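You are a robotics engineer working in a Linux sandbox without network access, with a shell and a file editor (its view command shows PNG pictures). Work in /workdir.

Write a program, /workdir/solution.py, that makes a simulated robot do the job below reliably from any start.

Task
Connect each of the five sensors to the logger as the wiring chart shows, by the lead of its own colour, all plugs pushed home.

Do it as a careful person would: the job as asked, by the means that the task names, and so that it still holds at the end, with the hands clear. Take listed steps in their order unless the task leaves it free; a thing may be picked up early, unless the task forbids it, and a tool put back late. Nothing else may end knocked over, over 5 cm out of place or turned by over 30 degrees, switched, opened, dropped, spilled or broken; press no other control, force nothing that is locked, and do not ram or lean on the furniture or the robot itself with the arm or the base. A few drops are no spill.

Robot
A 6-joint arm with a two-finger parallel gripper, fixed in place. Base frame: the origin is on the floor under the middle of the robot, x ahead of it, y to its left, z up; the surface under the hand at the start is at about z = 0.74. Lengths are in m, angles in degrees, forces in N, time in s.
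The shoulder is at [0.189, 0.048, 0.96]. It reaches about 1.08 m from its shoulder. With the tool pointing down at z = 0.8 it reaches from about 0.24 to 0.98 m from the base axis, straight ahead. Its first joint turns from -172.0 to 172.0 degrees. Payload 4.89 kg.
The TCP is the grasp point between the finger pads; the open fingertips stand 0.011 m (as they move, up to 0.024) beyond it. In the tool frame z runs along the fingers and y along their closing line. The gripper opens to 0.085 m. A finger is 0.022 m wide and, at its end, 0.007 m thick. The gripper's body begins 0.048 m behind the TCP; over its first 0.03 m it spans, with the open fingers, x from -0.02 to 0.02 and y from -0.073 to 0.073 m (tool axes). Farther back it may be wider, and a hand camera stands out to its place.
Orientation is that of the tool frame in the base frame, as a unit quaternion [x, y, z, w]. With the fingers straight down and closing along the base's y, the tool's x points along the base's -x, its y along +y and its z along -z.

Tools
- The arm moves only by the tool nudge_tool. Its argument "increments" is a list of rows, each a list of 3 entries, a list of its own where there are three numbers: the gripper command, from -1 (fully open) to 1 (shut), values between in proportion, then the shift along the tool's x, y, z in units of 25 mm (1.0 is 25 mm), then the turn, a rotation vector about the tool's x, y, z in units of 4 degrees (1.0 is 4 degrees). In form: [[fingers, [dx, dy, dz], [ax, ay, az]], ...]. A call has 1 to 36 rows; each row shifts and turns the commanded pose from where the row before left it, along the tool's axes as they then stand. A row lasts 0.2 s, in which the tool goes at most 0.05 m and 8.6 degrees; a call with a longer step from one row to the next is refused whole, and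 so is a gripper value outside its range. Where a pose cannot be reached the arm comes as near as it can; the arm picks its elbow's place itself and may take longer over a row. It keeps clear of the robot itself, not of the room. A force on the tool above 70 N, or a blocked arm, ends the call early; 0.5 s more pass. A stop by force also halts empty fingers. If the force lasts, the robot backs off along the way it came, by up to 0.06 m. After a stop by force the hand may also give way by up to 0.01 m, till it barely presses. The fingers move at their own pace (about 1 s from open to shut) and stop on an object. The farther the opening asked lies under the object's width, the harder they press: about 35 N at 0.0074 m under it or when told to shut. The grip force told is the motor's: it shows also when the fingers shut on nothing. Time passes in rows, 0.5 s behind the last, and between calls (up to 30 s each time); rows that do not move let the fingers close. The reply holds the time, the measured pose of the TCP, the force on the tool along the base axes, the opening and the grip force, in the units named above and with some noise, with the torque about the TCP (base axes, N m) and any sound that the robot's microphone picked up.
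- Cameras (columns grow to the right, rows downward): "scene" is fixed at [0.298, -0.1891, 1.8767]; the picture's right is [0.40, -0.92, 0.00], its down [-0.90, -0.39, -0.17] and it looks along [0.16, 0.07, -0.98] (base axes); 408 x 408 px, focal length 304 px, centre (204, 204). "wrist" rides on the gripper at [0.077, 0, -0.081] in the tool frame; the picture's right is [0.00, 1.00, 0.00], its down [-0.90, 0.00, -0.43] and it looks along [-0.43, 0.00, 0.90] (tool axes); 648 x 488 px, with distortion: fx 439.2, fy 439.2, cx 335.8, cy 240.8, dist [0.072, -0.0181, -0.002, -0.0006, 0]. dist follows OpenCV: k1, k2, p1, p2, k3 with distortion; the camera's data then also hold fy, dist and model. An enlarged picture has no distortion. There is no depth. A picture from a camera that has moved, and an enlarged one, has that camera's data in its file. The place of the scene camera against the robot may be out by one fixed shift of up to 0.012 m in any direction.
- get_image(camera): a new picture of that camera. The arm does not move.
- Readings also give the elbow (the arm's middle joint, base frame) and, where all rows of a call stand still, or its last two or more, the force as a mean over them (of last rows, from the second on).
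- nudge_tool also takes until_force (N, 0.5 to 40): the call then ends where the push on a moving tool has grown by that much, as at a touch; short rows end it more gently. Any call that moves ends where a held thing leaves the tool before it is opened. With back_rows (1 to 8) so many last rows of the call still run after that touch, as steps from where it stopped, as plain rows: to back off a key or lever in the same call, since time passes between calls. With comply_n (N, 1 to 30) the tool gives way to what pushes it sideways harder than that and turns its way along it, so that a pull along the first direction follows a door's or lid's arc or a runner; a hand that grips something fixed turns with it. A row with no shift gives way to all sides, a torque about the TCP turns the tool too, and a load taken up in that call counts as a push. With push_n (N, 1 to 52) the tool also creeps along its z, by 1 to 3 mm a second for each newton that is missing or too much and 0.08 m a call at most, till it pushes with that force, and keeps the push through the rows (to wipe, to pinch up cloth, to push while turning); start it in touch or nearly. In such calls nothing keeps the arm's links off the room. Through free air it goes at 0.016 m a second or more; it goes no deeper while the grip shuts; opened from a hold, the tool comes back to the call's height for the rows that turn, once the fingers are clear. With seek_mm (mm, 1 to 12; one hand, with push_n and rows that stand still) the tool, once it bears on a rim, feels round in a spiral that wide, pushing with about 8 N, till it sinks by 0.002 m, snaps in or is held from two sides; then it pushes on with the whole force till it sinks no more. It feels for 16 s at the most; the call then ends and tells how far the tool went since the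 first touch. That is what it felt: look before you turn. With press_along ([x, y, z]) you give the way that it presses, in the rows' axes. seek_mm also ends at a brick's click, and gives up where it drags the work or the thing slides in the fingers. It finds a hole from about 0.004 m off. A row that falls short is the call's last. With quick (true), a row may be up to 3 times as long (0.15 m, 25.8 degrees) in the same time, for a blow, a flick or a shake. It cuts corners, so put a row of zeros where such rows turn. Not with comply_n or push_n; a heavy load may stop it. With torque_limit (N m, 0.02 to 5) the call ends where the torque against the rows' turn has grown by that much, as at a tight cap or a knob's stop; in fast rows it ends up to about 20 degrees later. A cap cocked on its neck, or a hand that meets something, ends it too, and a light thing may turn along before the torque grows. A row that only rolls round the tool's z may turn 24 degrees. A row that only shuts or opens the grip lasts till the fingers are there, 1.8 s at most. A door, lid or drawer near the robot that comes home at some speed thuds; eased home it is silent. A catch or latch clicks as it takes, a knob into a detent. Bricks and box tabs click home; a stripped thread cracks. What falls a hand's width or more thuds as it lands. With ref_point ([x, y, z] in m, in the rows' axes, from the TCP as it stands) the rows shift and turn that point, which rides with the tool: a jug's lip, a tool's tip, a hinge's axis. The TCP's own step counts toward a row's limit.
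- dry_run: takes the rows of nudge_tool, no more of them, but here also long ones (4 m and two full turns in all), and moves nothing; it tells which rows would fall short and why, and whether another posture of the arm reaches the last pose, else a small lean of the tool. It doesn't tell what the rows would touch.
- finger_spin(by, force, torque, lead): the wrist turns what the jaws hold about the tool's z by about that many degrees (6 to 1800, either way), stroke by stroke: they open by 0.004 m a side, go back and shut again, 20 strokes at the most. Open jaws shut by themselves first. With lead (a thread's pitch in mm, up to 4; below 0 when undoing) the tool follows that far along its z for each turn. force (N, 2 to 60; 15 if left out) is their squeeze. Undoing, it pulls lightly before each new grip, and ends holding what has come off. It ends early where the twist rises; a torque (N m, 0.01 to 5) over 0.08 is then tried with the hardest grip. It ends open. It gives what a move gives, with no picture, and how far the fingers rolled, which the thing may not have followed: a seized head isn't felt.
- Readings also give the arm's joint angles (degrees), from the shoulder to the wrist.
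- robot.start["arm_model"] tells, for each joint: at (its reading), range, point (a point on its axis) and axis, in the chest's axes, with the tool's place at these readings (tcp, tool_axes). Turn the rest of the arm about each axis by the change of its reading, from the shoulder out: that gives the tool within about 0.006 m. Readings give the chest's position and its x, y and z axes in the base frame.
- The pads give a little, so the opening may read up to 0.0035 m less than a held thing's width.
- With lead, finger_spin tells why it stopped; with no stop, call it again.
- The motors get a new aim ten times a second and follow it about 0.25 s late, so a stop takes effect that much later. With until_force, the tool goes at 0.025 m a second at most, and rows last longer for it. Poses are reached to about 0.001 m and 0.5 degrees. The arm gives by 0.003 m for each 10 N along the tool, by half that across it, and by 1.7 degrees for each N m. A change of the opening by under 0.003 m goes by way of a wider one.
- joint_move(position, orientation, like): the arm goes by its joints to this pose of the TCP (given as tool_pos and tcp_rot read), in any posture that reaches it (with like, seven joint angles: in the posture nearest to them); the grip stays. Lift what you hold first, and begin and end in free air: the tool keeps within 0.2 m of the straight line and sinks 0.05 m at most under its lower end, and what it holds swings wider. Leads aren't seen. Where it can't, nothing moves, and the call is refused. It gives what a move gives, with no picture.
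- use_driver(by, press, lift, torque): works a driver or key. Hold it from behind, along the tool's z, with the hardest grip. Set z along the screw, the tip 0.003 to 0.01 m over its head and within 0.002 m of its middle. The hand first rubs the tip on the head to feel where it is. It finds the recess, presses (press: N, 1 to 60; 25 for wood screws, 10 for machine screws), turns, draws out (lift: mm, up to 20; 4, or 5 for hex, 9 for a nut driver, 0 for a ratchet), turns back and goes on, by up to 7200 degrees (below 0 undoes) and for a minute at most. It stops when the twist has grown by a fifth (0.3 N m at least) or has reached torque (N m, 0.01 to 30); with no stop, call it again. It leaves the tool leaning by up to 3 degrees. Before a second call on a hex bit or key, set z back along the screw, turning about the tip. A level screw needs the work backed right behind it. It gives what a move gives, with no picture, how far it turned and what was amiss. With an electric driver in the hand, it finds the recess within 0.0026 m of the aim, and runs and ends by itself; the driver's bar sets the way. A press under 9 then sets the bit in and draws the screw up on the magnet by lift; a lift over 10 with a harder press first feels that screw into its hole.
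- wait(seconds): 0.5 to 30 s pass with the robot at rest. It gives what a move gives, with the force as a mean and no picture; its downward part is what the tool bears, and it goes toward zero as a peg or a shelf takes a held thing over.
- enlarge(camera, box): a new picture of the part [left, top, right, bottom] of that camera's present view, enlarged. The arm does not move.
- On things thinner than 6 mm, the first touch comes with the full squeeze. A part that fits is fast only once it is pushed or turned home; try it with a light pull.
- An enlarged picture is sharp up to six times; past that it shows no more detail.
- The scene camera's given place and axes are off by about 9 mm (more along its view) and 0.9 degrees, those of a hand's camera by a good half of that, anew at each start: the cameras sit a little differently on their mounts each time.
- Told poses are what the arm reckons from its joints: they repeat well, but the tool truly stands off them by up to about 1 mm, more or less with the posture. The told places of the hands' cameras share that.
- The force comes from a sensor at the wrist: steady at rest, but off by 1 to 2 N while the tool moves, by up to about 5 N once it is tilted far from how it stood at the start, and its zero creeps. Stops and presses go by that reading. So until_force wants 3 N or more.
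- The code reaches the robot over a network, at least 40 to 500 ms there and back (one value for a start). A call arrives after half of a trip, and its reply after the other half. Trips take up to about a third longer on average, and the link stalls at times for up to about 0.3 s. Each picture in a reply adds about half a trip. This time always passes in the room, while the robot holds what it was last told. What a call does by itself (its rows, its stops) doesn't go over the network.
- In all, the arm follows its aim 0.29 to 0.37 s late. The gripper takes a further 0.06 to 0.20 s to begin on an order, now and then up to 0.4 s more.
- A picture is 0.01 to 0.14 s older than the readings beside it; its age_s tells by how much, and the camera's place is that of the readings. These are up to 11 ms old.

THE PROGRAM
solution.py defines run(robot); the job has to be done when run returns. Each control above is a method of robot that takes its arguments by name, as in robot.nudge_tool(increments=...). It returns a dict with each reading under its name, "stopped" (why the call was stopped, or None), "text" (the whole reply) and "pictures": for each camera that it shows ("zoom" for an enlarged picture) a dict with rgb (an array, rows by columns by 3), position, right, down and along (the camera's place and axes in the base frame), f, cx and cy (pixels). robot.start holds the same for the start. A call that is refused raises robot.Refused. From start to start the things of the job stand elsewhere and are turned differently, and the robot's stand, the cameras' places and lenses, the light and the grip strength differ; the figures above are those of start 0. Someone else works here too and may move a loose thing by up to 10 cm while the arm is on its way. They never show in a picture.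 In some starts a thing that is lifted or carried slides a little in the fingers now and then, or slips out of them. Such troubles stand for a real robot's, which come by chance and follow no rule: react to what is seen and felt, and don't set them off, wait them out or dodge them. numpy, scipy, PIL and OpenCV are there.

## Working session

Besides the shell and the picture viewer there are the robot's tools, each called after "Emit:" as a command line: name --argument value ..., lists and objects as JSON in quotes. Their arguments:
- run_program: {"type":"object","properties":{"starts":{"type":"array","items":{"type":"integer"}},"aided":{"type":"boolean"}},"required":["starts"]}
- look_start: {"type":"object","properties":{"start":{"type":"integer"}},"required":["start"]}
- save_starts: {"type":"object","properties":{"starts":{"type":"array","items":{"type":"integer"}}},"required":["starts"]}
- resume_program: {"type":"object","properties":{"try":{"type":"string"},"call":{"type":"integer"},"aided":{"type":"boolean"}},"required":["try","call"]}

Start 0 reads:
time_s: 0.0
tool_pos: [0.3379, -0.36, 1.1031]
tcp_rot: [0.0, 1.0, 0.0, 0.0]
force: [0.0, 0.0, 0.0]
wrist_torque: [0.0, 0.0, 0.0]
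opening: 0.0851
gripper_force: 0.0
joint angles: [-69.5, -7.5, 0.0, 102.9, 95.4, 90.0, -69.5]
elbow: [0.047, 0.0551, 1.381]
chest position: [-0.0001, 0.0001, 0.9599]
chest axes: [[1.0, 0.0, 0.0], [0.0, 1.0, 0.0], [0.0, 0.0, 1.0]]
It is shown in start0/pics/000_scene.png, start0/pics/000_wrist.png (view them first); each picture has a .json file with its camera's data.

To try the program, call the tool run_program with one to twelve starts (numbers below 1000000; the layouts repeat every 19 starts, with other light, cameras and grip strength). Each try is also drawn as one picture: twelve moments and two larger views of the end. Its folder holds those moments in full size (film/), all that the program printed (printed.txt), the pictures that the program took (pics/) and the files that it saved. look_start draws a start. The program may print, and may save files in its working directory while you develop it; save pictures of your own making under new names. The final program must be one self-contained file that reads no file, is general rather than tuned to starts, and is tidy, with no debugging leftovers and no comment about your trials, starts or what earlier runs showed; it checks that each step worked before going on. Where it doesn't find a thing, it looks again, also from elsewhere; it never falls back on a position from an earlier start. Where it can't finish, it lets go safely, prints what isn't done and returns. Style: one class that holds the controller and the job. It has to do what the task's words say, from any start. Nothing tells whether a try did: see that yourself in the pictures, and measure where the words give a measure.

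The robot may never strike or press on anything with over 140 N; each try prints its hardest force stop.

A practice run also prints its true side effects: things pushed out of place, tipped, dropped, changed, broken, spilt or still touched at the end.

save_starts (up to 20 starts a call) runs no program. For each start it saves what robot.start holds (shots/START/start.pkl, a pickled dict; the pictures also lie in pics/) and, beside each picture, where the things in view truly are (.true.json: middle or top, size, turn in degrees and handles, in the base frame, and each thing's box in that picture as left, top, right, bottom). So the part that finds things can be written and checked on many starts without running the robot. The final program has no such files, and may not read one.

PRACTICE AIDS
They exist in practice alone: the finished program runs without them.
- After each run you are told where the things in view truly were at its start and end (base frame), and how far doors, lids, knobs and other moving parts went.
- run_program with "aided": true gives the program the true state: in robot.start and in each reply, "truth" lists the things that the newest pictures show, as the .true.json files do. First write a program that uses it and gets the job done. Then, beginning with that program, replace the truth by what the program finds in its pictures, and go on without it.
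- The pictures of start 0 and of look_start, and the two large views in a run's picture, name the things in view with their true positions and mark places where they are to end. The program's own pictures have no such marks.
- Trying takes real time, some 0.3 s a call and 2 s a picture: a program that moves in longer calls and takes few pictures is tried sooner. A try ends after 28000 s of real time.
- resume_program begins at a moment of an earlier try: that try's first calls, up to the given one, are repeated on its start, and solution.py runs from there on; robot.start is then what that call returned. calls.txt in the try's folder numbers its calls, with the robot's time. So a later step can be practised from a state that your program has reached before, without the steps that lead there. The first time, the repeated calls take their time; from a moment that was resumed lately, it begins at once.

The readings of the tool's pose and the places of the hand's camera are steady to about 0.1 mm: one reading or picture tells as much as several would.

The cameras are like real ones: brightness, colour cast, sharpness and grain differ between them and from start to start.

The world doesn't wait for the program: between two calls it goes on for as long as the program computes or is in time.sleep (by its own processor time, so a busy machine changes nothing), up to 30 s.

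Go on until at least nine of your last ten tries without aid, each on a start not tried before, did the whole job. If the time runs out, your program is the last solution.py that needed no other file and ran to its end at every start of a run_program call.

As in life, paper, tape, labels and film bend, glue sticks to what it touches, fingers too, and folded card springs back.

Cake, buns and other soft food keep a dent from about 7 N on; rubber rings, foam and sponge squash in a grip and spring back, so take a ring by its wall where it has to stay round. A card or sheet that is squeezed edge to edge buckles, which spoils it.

```bash
cd /workdir; ls -laR . | head -50; cat start0/pics/*.json; nproc; free -g; python3 -V; pip list 2>/dev/null | head -50
```

```text
.:
total 16
drwxr-xr-x  4 agent agent 4096 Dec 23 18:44 .
drwxr-xr-x 22 root  root  4096 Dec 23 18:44 ..
drwxr-xr-x  2 agent agent 4096 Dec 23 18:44 pics
drwxr-xr-x  3 agent agent 4096 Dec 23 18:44 start0

./pics:
total 8
drwxr-xr-x 2 agent agent 4096 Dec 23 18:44 .
drwxr-xr-x 4 agent agent 4096 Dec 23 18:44 ..

./start0:
total 12
drwxr-xr-x 3 agent agent 4096 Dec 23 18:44 .
drwxr-xr-x 4 agent agent 4096 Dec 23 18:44 ..
drwxr-xr-x 2 agent agent 4096 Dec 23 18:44 pics

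./start0/pics:
total 628
drwxr-xr-x 2 agent agent   4096 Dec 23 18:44 .
drwxr-xr-x 3 agent agent   4096 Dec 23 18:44 ..
-rw-r--r-- 1 agent agent    196 Jan  1  1970 000_scene.json
-rw-r--r-- 1 agent agent 257044 Jan  1  1970 000_scene.png
-rw-r--r-- 1 agent agent    274 Jan  1  1970 000_wrist.json
-rw-r--r-- 1 agent agent 366289 Jan  1  1970 000_wrist.png
{"position": [0.298, -0.1891, 1.8767], "right": [0.3963, -0.9181, 0.0], "down": [-0.9041, -0.3902, -0.174], "along": [0.1597, 0.0689, -0.9848], "f": 303.8, "cx": 204.0, "cy": 204.0, "age_s": 0.04}{"position": [0.2608, -0.3606, 1.185], "right": [0.0013, 1.0, -0.0004], "down": [0.9027, -0.001, 0.4303], "along": [0.4303, -0.0009, -0.9027], "f": 439.2, "cx": 335.8, "cy": 240.8, "fy": 439.2, "dist": [0.072, -0.0181, -0.002, -0.0006, 0], "model": "radial", "age_s": 0.049}2
               total        used        free      shared  buff/cache   available
Mem:               3           0           3           0           0           3
Swap:              0           0           0
Python 3.13.15
```

View /workdir/start0/pics/000_scene.png

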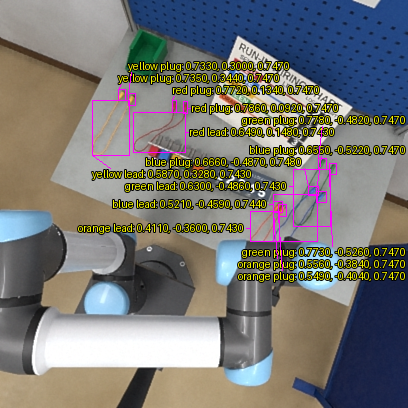

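View /workdir/start0/pics/000_wrist.png

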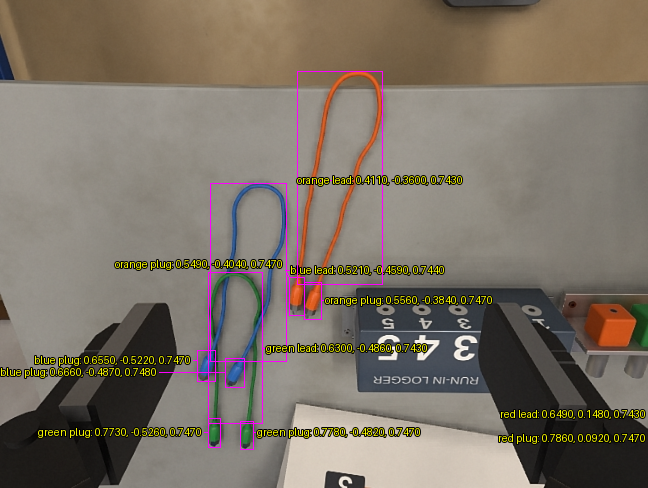

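Emit:
save_starts --starts '[0,1,2,3,4,5,6,7,8,9,10,11,12,13,14,15,16,17,18]'

```text
shots/0: start.pkl, pics/000_scene.true.json, pics/000_wrist.true.json
shots/1: start.pkl, pics/000_scene.true.json, pics/000_wrist.true.json
shots/2: start.pkl, pics/000_scene.true.json, pics/000_wrist.true.json
shots/3: start.pkl, pics/000_scene.true.json, pics/000_wrist.true.json
shots/4: start.pkl, pics/000_scene.true.json, pics/000_wrist.true.json
shots/5: start.pkl, pics/000_scene.true.json, pics/000_wrist.true.json
shots/6: start.pkl, pics/000_scene.true.json, pics/000_wrist.true.json
shots/7: start.pkl, pics/000_scene.true.json, pics/000_wrist.true.json
shots/8: start.pkl, pics/000_scene.true.json, pics/000_wrist.true.json
shots/9: start.pkl, pics/000_scene.true.json, pics/000_wrist.true.json
shots/10: start.pkl, pics/000_scene.true.json, pics/000_wrist.true.json
shots/11: start.pkl, pics/000_scene.true.json, pics/000_wrist.true.json
shots/12: start.pkl, pics/000_scene.true.json, pics/000_wrist.true.json
shots/13: start.pkl, pics/000_scene.true.json, pics/000_wrist.true.json
shots/14: start.pkl, pics/000_scene.true.json, pics/000_wrist.true.json
shots/15: start.pkl, pics/000_scene.true.json, pics/000_wrist.true.json
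shots/16: start.pkl, pics/000_scene.true.json, pics/000_wrist.true.json
shots/17: start.pkl, pics/000_scene.true.json, pics/000_wrist.true.json
shots/18: start.pkl, pics/000_scene.true.json, pics/000_wrist.true.json
```

Emit:
look_start --start 1

```text
time_s: 0.0
tool_pos: [0.5666, -0.1963, 1.0565]
tcp_rot: [0.0, 1.0, 0.0, 0.0]
force: [0.0, 0.0, 0.0]
wrist_torque: [0.0, 0.0, 0.0]
opening: 0.0852
gripper_force: 0.0
joint angles: [-35.5, 5.9, 0.0, 96.5, 102.4, 90.0, -35.5]
elbow: [0.1, -0.02, 1.3833]
chest position: [0.0001, 0.0001, 0.9599]
chest axes: [[1.0, 0.0, 0.0], [0.0, 1.0, 0.0], [0.0, 0.0, 1.0]]
pictures: runs/002_start1/pics/000_scene.png, runs/002_start1/pics/000_wrist.png
```

```bash
cd /workdir; ls -R shots/0 runs; cat shots/0/pics/000_scene.true.json; echo; cat shots/0/pics/000_wrist.true.json; python3 -c "
import pickle
d=pickle.load(open('shots/0/start.pkl','rb'))
for k,v in d.items():
    if k!='pictures': print(k,repr(v))
for k,v in d['pictures'].items():
    print(k,{a:(b if a!='rgb' else b.shape) for a,b in v.items()})
import cv2,scipy,numpy,PIL
print(cv2.__version__,scipy.__version__,numpy.__version__,PIL.__version__)
"
```

```text
runs:
002_start1

runs/002_start1:
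pics

runs/002_start1/pics:
000_scene.json
000_scene.png
000_wrist.json
000_wrist.png

shots/0:
pics
start.pkl

shots/0/pics:
000_scene.json
000_scene.png
000_scene.true.json
000_wrist.json
000_wrist.png
000_wrist.true.json
{"time_s": 0.0, "things": [{"name": "red lead", "centre": [0.649, 0.148, 0.743], "corners": [[0.763, 0.085, 0.747], [0.75, 0.127, 0.747], [0.561, 0.211, 0.742], [0.55, 0.184, 0.742]], "top_z": 0.747, "box": [133, 112, 185, 152]}, {"name": "red plug", "centre": [0.772, 0.134, 0.747], "size": [0.014, 0.014, 0.052], "yaw": -72.0, "tilt": 90, "foot_top_z": [0.74, 0.754], "box": [172, 100, 176, 112]}, {"name": "red plug", "centre": [0.786, 0.092, 0.747], "size": [0.014, 0.014, 0.052], "yaw": -72.0, "tilt": 90, "foot_top_z": [0.74, 0.754], "box": [183, 101, 187, 113]}, {"name": "blue lead", "centre": [0.521, -0.459, 0.744], "corners": [[0.633, -0.514, 0.748], [0.644, -0.477, 0.749], [0.424, -0.417, 0.742], [0.416, -0.452, 0.742]], "top_z": 0.749, "box": [273, 194, 317, 241]}, {"name": "blue plug", "centre": [0.666, -0.487, 0.748], "size": [0.014, 0.014, 0.052], "yaw": -117.0, "tilt": 88, "foot_top_z": [0.74, 0.756], "box": [308, 186, 318, 195]}, {"name": "blue plug", "centre": [0.655, -0.522, 0.747], "size": [0.014, 0.014, 0.052], "yaw": -111.0, "tilt": 89, "foot_top_z": [0.739, 0.755], "box": [316, 191, 326, 202]}, {"name": "yellow lead", "centre": [0.587, 0.328, 0.743], "corners": [[0.709, 0.301, 0.747], [0.711, 0.345, 0.747], [0.482, 0.349, 0.742], [0.481, 0.317, 0.742]], "top_z": 0.747, "box": [92, 100, 129, 155]}, {"name": "yellow plug", "centre": [0.735, 0.344, 0.747], "size": [0.014, 0.014, 0.052], "yaw": -93.0, "tilt": 90, "foot_top_z": [0.74, 0.754], "box": [118, 89, 125, 100]}, {"name": "yellow plug", "centre": [0.733, 0.3, 0.747], "size": [0.014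, 0.014, 0.052], "yaw": -93.0, "tilt": 90, "foot_top_z": [0.74, 0.754], "box": [128, 93, 135, 105]}, {"name": "green lead", "centre": [0.63, -0.486, 0.743], "corners": [[0.749, -0.523, 0.747], [0.754, -0.478, 0.747], [0.527, -0.459, 0.746], [0.524, -0.49, 0.746]], "top_z": 0.747, "box": [293, 169, 330, 226]}, {"name": "green plug", "centre": [0.778, -0.482, 0.747], "size": [0.014, 0.014, 0.052], "yaw": -100.0, "tilt": 90, "foot_top_z": [0.74, 0.754], "box": [318, 158, 326, 169]}, {"name": "green plug", "centre": [0.773, -0.526, 0.747], "size": [0.014, 0.014, 0.052], "yaw": -97.0, "tilt": 90, "foot_top_z": [0.74, 0.754], "box": [329, 163, 336, 174]}, {"name": "orange lead", "centre": [0.411, -0.36, 0.743], "corners": [[0.526, -0.401, 0.747], [0.533, -0.378, 0.747], [0.309, -0.32, 0.742], [0.307, -0.352, 0.742]], "top_z": 0.747, "box": [250, 211, 279, 241]}, {"name": "orange plug", "centre": [0.556, -0.384, 0.747], "size": [0.014, 0.014, 0.052], "yaw": -107.0, "tilt": 90, "foot_top_z": [0.74, 0.754], "box": [273, 201, 282, 212]}, {"name": "orange plug", "centre": [0.549, -0.404, 0.747], "size": [0.014, 0.014, 0.052], "yaw": -99.0, "tilt": 90, "foot_top_z": [0.74, 0.754], "box": [278, 204, 286, 216]}]}
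{"time_s": 0.0, "things": [{"name": "red lead", "centre": [0.649, 0.148, 0.743], "corners": [[0.763, 0.085, 0.747], [0.75, 0.127, 0.747], [0.561, 0.211, 0.742], [0.55, 0.184, 0.742]], "top_z": 0.747, "box": [658, 401, 673, 432]}, {"name": "red plug", "centre": [0.772, 0.134, 0.747], "size": [0.014, 0.014, 0.052], "yaw": -72.0, "tilt": 90, "foot_top_z": [0.74, 0.754]}, {"name": "red plug", "centre": [0.786, 0.092, 0.747], "size": [0.014, 0.014, 0.052], "yaw": -72.0, "tilt": 90, "foot_top_z": [0.74, 0.754], "box": [655, 429, 669, 444]}, {"name": "blue lead", "centre": [0.521, -0.459, 0.744], "corners": [[0.633, -0.514, 0.748], [0.644, -0.477, 0.749], [0.424, -0.417, 0.742], [0.416, -0.452, 0.742]], "top_z": 0.749, "box": [210, 183, 286, 361]}, {"name": "blue plug", "centre": [0.666, -0.487, 0.748], "size": [0.014, 0.014, 0.052], "yaw": -117.0, "tilt": 88, "foot_top_z": [0.74, 0.756], "box": [225, 358, 244, 387]}, {"name": "blue plug", "centre": [0.655, -0.522, 0.747], "size": [0.014, 0.014, 0.052], "yaw": -111.0, "tilt": 89, "foot_top_z": [0.739, 0.755], "box": [197, 350, 215, 381]}, {"name": "yellow lead", "centre": [0.587, 0.328, 0.743], "corners": [[0.709, 0.301, 0.747], [0.711, 0.345, 0.747], [0.482, 0.349, 0.742], [0.481, 0.317, 0.742]], "top_z": 0.747}, {"name": "yellow plug", "centre": [0.735, 0.344, 0.747], "size": [0.014, 0.014, 0.052], "yaw": -93.0, "tilt": 90, "foot_top_z": [0.74, 0.754]}, {"name": "yellow plug", "centre": [0.733, 0.3, 0.747], "size": [0.014, 0.014, 0.052], "yaw": -93.0, "tilt": 90, "foot_top_z": [0.74, 0.754]}, {"name": "green lead", "centre": [0.63, -0.486, 0.743], "corners": [[0.749, -0.523, 0.747], [0.754, -0.478, 0.747], [0.527, -0.459, 0.746], [0.524, -0.49, 0.746]], "top_z": 0.747, "box": [208, 272, 262, 423]}, {"name": "green plug", "centre":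 [0.778, -0.482, 0.747], "size": [0.014, 0.014, 0.052], "yaw": -100.0, "tilt": 90, "foot_top_z": [0.74, 0.754], "box": [240, 421, 253, 449]}, {"name": "green plug", "centre": [0.773, -0.526, 0.747], "size": [0.014, 0.014, 0.052], "yaw": -97.0, "tilt": 90, "foot_top_z": [0.74, 0.754], "box": [208, 418, 220, 447]}, {"name": "orange lead", "centre": [0.411, -0.36, 0.743], "corners": [[0.526, -0.401, 0.747], [0.533, -0.378, 0.747], [0.309, -0.32, 0.742], [0.307, -0.352, 0.742]], "top_z": 0.747, "box": [297, 71, 382, 284]}, {"name": "orange plug", "centre": [0.556, -0.384, 0.747], "size": [0.014, 0.014, 0.052], "yaw": -107.0, "tilt": 90, "foot_top_z": [0.74, 0.754], "box": [304, 282, 321, 319]}, {"name": "orange plug", "centre": [0.549, -0.404, 0.747], "size": [0.014, 0.014, 0.052], "yaw": -99.0, "tilt": 90, "foot_top_z": [0.74, 0.754], "box": [289, 277, 304, 315]}]}stopped None
text 'time_s: 0.0\ntool_pos: [0.3379, -0.36, 1.1031]\ntcp_rot: [0.0, 1.0, 0.0, 0.0]\nforce: [0.0, 0.0, 0.0]\nwrist_torque: [0.0, 0.0, 0.0]\nopening: 0.0851\ngripper_force: 0.0\njoint angles: [-69.5, -7.5, 0.0, 102.9, 95.4, 90.0, -69.5]\nelbow: [0.047, 0.0551, 1.381]\nchest position: [-0.0001, 0.0001, 0.9599]\nchest axes: [[1.0, 0.0, 0.0], [0.0, 1.0, 0.0], [0.0, 0.0, 1.0]]'
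time_s 0.0
tool_pos [0.3379, -0.36, 1.1031]
tcp_rot [0.0, 1.0, 0.0, 0.0]
force [0.0, 0.0, 0.0]
wrist_torque [0.0, 0.0, 0.0]
opening 0.0851
gripper_force 0.0
joint angles [-69.5, -7.5, 0.0, 102.9, 95.4, 90.0, -69.5]
elbow [0.047, 0.0551, 1.381]
chest position [-0.0001, 0.0001, 0.9599]
chest axes [[1.0, 0.0, 0.0], [0.0, 1.0, 0.0], [0.0, 0.0, 1.0]]
arm_model {'at': [-69.47, -7.55, 0.0, 102.86, 95.36, 90.0, -69.49], 'range': [[-170.0, 170.0], [-95.0, 112.0], [0.0, 0.0], [2.0, 164.0], [-66.0, 273.0], [-170.0, 170.0], [-175.0, 175.0]], 'point': [[0.06, 0.0, 0.0], [0.1892, 0.0484, 0.0], [0.1892, 0.0484, 0.0], [0.047, 0.0547, 0.4213], [0.1838, -0.3108, 0.385], [0.3028, -0.2663, 0.385], [0.3379, -0.36, 0.2851]], 'axis': [[0.0, 0.0, 1.0], [0.9365, 0.3506, 0.0], [0.0, 0.0, 0.0], [0.9365, 0.3506, 0.0], [-0.9365, -0.3506, 0.0], [-0.3506, 0.9365, -0.0009], [0.0002, -0.0009, -1.0]], 'slides': [False, False, False, False, False, False, False], 'tcp': [0.3379, -0.3601, 0.1431], 'tool_axes': [[-1.0, -0.0002, -0.0002], [-0.0002, 1.0, -0.0009], [0.0002, -0.0009, -1.0]]}
scene {'position': array([ 0.298 , -0.1891,  1.8767]), 'right': array([ 0.3963, -0.9181,  0.    ]), 'down': array([-0.9041, -0.3902, -0.174 ]), 'along': array([ 0.1597,  0.0689, -0.9848]), 'f': 303.8, 'cx': 204.0, 'cy': 204.0, 'age_s': 0.04, 'rgb': (408, 408, 3)}
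wrist {'position': array([ 0.2608, -0.3606,  1.185 ]), 'right': array([ 1.3e-03,  1.0e+00, -4.0e-04]), 'down': array([ 0.9027, -0.001 ,  0.4303]), 'along': array([ 4.303e-01, -9.000e-04, -9.027e-01]), 'f': 439.2, 'cx': 335.8, 'cy': 240.8, 'fy': 439.2, 'dist': array([ 0.072 , -0.0181, -0.002 , -0.0006,  0.    ]), 'model': 'radial', 'age_s': 0.049, 'rgb': (488, 648, 3)}
4.12.0 1.16.1 2.3.5 12.3.0
```

View /workdir/runs/002_start1/pics/000_wrist.png

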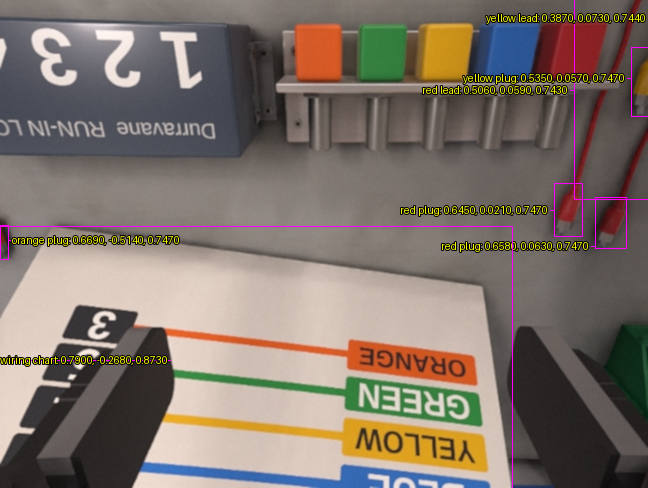

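```bash
cd /workdir; mkdir -p tmp; cat > tmp/mont.py <<'E'
import pickle, numpy as np, cv2
S=[pickle.load(open(f'shots/{i}/start.pkl','rb')) for i in range(19)]
def mont(ims,cols,name):
    h=max(i.shape[0] for i in ims); w=max(i.shape[1] for i in ims)
    rows=(len(ims)+cols-1)//cols
    M=np.zeros((rows*h,cols*w,3),np.uint8)
    for k,i in enumerate(ims):
        M[k//cols*h:k//cols*h+i.shape[0],k%cols*w:k%cols*w+i.shape[1]]=i
    cv2.imwrite(name,M[...,::-1])
def lab(i,cam):
    im=S[i]['pictures'][cam]['rgb'].copy(); cv2.putText(im,str(i),(5,25),0,0.9,(255,255,0),2); return im
mont([lab(i,'scene') for i in range(0,12)],4,'tmp/scene_a.png')
mont([lab(i,'scene') for i in range(12,19)],4,'tmp/scene_b.png')
mont([lab(i,'wrist') for i in range(0,9)],3,'tmp/wrist_a.png')
mont([lab(i,'wrist') for i in range(9,19)],3,'tmp/wrist_b.png')
for i,s in enumerate(S):
    print(i,s['tool_pos'],s['tcp_rot'],s['chest position'],s['joint angles'],np.round(np.array(s['arm_model']['point'][1]),3), s['pictures']['scene']['position'],s['pictures']['scene']['f'],s['pictures']['wrist']['f'],s['pictures']['wrist']['rgb'].shape, s['pictures']['wrist']['position']-s['tool_pos'],s['pictures']['wrist']['along'])
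E
python3 tmp/mont.py
```

```text
0 [0.3379, -0.36, 1.1031] [0.0, 1.0, 0.0, 0.0] [-0.0001, 0.0001, 0.9599] [-69.5, -7.5, 0.0, 102.9, 95.4, 90.0, -69.5] [0.189 0.048 0.   ] [ 0.298  -0.1891  1.8767] 303.8 439.2 (488, 648, 3) [-0.0771 -0.0006  0.0819] [ 4.303e-01 -9.000e-04 -9.027e-01]
1 [0.5666, -0.1963, 1.0565] [0.0, 1.0, 0.0, 0.0] [0.0001, 0.0001, 0.9599] [-35.5, 5.9, 0.0, 96.5, 102.4, 90.0, -35.5] [0.14  0.112 0.   ] [-0.0532 -0.9175  1.4269] 346.9 439.2 (488, 648, 3) [-0.0773 -0.0002  0.0823] [ 4.294e-01  3.000e-04 -9.032e-01]
2 [0.3749, -0.2654, 1.0281] [0.0, 1.0, 0.0, 0.0] [-0.0, -0.0, 0.9601] [-59.1, -11.9, 0.0, 117.6, 105.6, 90.0, -59.1] [0.178 0.071 0.   ] [ 0.1924 -0.0317  2.1463] 440.6 439.2 (488, 648, 3) [-0.0771  0.      0.082 ] [ 0.4301  0.0015 -0.9029]
3 [0.2624, -0.351, 1.0745] [0.0, 1.0, 0.0, 0.0] [0.0, 0.0, 0.9599] [-79.4, -14.4, 0.0, 112.5, 98.1, 90.0, -79.3] [0.196 0.026 0.   ] [0.1053 0.5718 1.9132] 546.1 439.2 (488, 648, 3) [-0.0772 -0.0002  0.0819] [ 4.298e-01  9.000e-04 -9.029e-01]
4 [0.5598, -0.0337, 1.0695] [0.001, 1.0, 0.001, 0.0] [0.0, -0.0, 0.9599] [-19.4, -0.3, 0.0, 101.1, 100.8, 89.9, -19.3] [0.106 0.13  0.   ] [-0.192  -0.9485  1.8407] 438.8 439.2 (488, 648, 3) [-0.0771  0.0001  0.0818] [ 4.319e-01  4.000e-04 -9.019e-01]
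5 [0.5004, -0.3017, 1.0345] [0.001, 1.0, -0.001, 0.0] [-0.0001, 0.0001, 0.9603] [-48.9, 5.3, 0.0, 100.5, 105.9, 90.0, -48.9] [0.164 0.091 0.   ] [0.2649 0.4705 1.5804] 441.1 439.2 (488, 648, 3) [-0.0776  0.0002  0.082 ] [ 0.4298 -0.0035 -0.9029]
6 [0.5328, 0.256, 1.0554] [0.0, 1.0, 0.0, 0.0] [-0.0001, -0.0, 0.96] [14.0, 5.1, 0.0, 97.5, 102.7, 90.0, 14.0] [0.027 0.134 0.   ] [ 0.104  -0.7933  1.4691] 344.8 439.2 (488, 648, 3) [-0.0771 -0.0003  0.082 ] [ 4.295e-01  6.000e-04 -9.030e-01]
7 [0.4624, -0.3183, 1.0425] [0.0, 1.0, 0.0, 0.0] [-0.0001, -0.0, 0.96] [-53.5, 2.2, 0.0, 102.6, 104.8, 90.0, -53.5] [0.171 0.082 0.   ] [0.3103 0.0799 1.8209] 349.4 439.2 (488, 648, 3) [-0.0767 -0.0004  0.0823] [ 4.294e-01  8.000e-04 -9.031e-01]
8 [0.2874, -0.5048, 1.0847] [0.0, 1.0, 0.0, 0.0] [-0.0001, -0.0, 0.9601] [-79.8, 6.6, 0.0, 91.5, 98.1, 90.0, -79.8] [0.196 0.024 0.   ] [ 0.2489 -0.1954  1.8826] 333.7 439.2 (488, 648, 3) [-0.0766 -0.0004  0.0825] [ 4.293e-01  1.000e-04 -9.032e-01]
9 [0.3815, -0.2415, 1.1088] [0.001, 1.0, 0.0, 0.0] [-0.0002, 0.0001, 0.9599] [-56.4, -15.4, 0.0, 108.1, 92.8, 90.0, -56.3] [0.175 0.076 0.   ] [ 0.0878 -0.512   2.1524] 448.6 439.2 (488, 648, 3) [-0.0772 -0.0004  0.0817] [ 0.4305 -0.0017 -0.9026]
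10 [0.4019, -0.3204, 1.0689] [0.0, 1.0, 0.001, 0.0] [-0.0001, -0.0001, 0.9601] [-59.7, -4.8, 0.0, 105.5, 100.6, 90.0, -59.8] [0.179 0.07  0.   ] [ 0.3077 -0.3843  1.8429] 354.9 439.2 (488, 648, 3) [-0.077   0.0001  0.0823] [ 4.281e-01  8.000e-04 -9.038e-01]
11 [0.2447, -0.43, 1.0183] [0.0, 1.0, 0.0, 0.0] [0.0002, -0.0001, 0.9602] [-83.4, -3.2, 0.0, 111.6, 108.5, 90.0, -83.3] [0.197 0.016 0.   ] [ 0.0977 -0.872   1.4187] 541.8 439.2 (488, 648, 3) [-0.0762  0.0004  0.0821] [ 0.4296  0.0014 -0.903 ]
12 [0.4706, -0.0823, 1.0465] [0.001, 1.0, 0.0, 0.002] [0.0001, 0.0, 0.9601] [-30.0, -11.7, 0.0, 114.6, 103.1, 90.0, -29.9] [0.129 0.12  0.   ] [ 0.1385 -0.839   1.4535] 367.7 439.2 (488, 648, 3) [-0.0767  0.0003  0.0818] [ 0.4331 -0.0012 -0.9013]
13 [0.5752, 0.0297, 1.0451] [0.0, 1.0, 0.0, 0.0] [-0.0002, -0.0, 0.9599] [-11.7, 2.5, 0.0, 101.9, 104.4, 90.0, -11.7] [0.088 0.135 0.   ] [ 0.1177 -0.4249  2.1892] 464.4 439.2 (488, 648, 3) [-0.0769  0.0006  0.0822] [ 0.4298 -0.0014 -0.9029]
14 [0.421, -0.4425, 1.0319] [0.0, 1.0, 0.0, 0.0] [-0.0001, -0.0001, 0.96] [-64.4, 10.5, 0.0, 94.9, 105.5, 90.0, -64.4] [0.184 0.06  0.   ] [ 0.0909 -0.4025  2.1751] 496.7 439.2 (488, 648, 3) [-0.0764 -0.0002  0.0818] [ 0.4308 -0.0021 -0.9025]
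15 [0.4174, -0.2583, 1.0925] [0.0, 1.0, 0.0, 0.0] [0.0002, 0.0001, 0.9599] [-53.5, -9.4, 0.0, 106.0, 96.6, 90.0, -53.5] [0.171 0.082 0.   ] [-0.0743 -0.8279  1.3183] 418.7 439.2 (488, 648, 3) [-0.0725  0.0005  0.0721] [ 0.4311  0.0015 -0.9023]
16 [0.6081, -0.2182, 1.1072] [0.0, 1.0, 0.0, 0.0] [0.0, 0.0, 0.96] [-34.8, 11.3, 0.0, 82.7, 94.1, 90.0, -34.8] [0.139 0.113 0.   ] [ 0.2485 -0.8642  1.5747] 453.0 439.2 (488, 648, 3) [-0.0766  0.0005  0.0822] [ 4.308e-01  1.000e-04 -9.024e-01]
17 [0.3717, -0.3848, 1.0155] [-0.001, 1.0, -0.001, -0.001] [0.0001, -0.0002, 0.96] [-66.6, 0.8, 0.0, 108.2, 109.0, 90.1, -66.7] [0.187 0.055 0.   ] [ 0.2549 -0.1131  1.9292] 343.8 439.2 (488, 648, 3) [-0.0763  0.0002  0.0821] [ 0.429  -0.002  -0.9033]
18 [0.4739, -0.2722, 1.0165] [0.0, 1.0, 0.0, 0.0] [0.0001, -0.0, 0.9601] [-49.0, 0.8, 0.0, 108.0, 108.8, 90.0, -49.0] [0.164 0.09  0.   ] [-0.0175 -0.9467  1.4041] 453.1 439.2 (488, 648, 3) [-0.0765 -0.0002  0.0816] [ 4.301e-01  8.000e-04 -9.028e-01]
```

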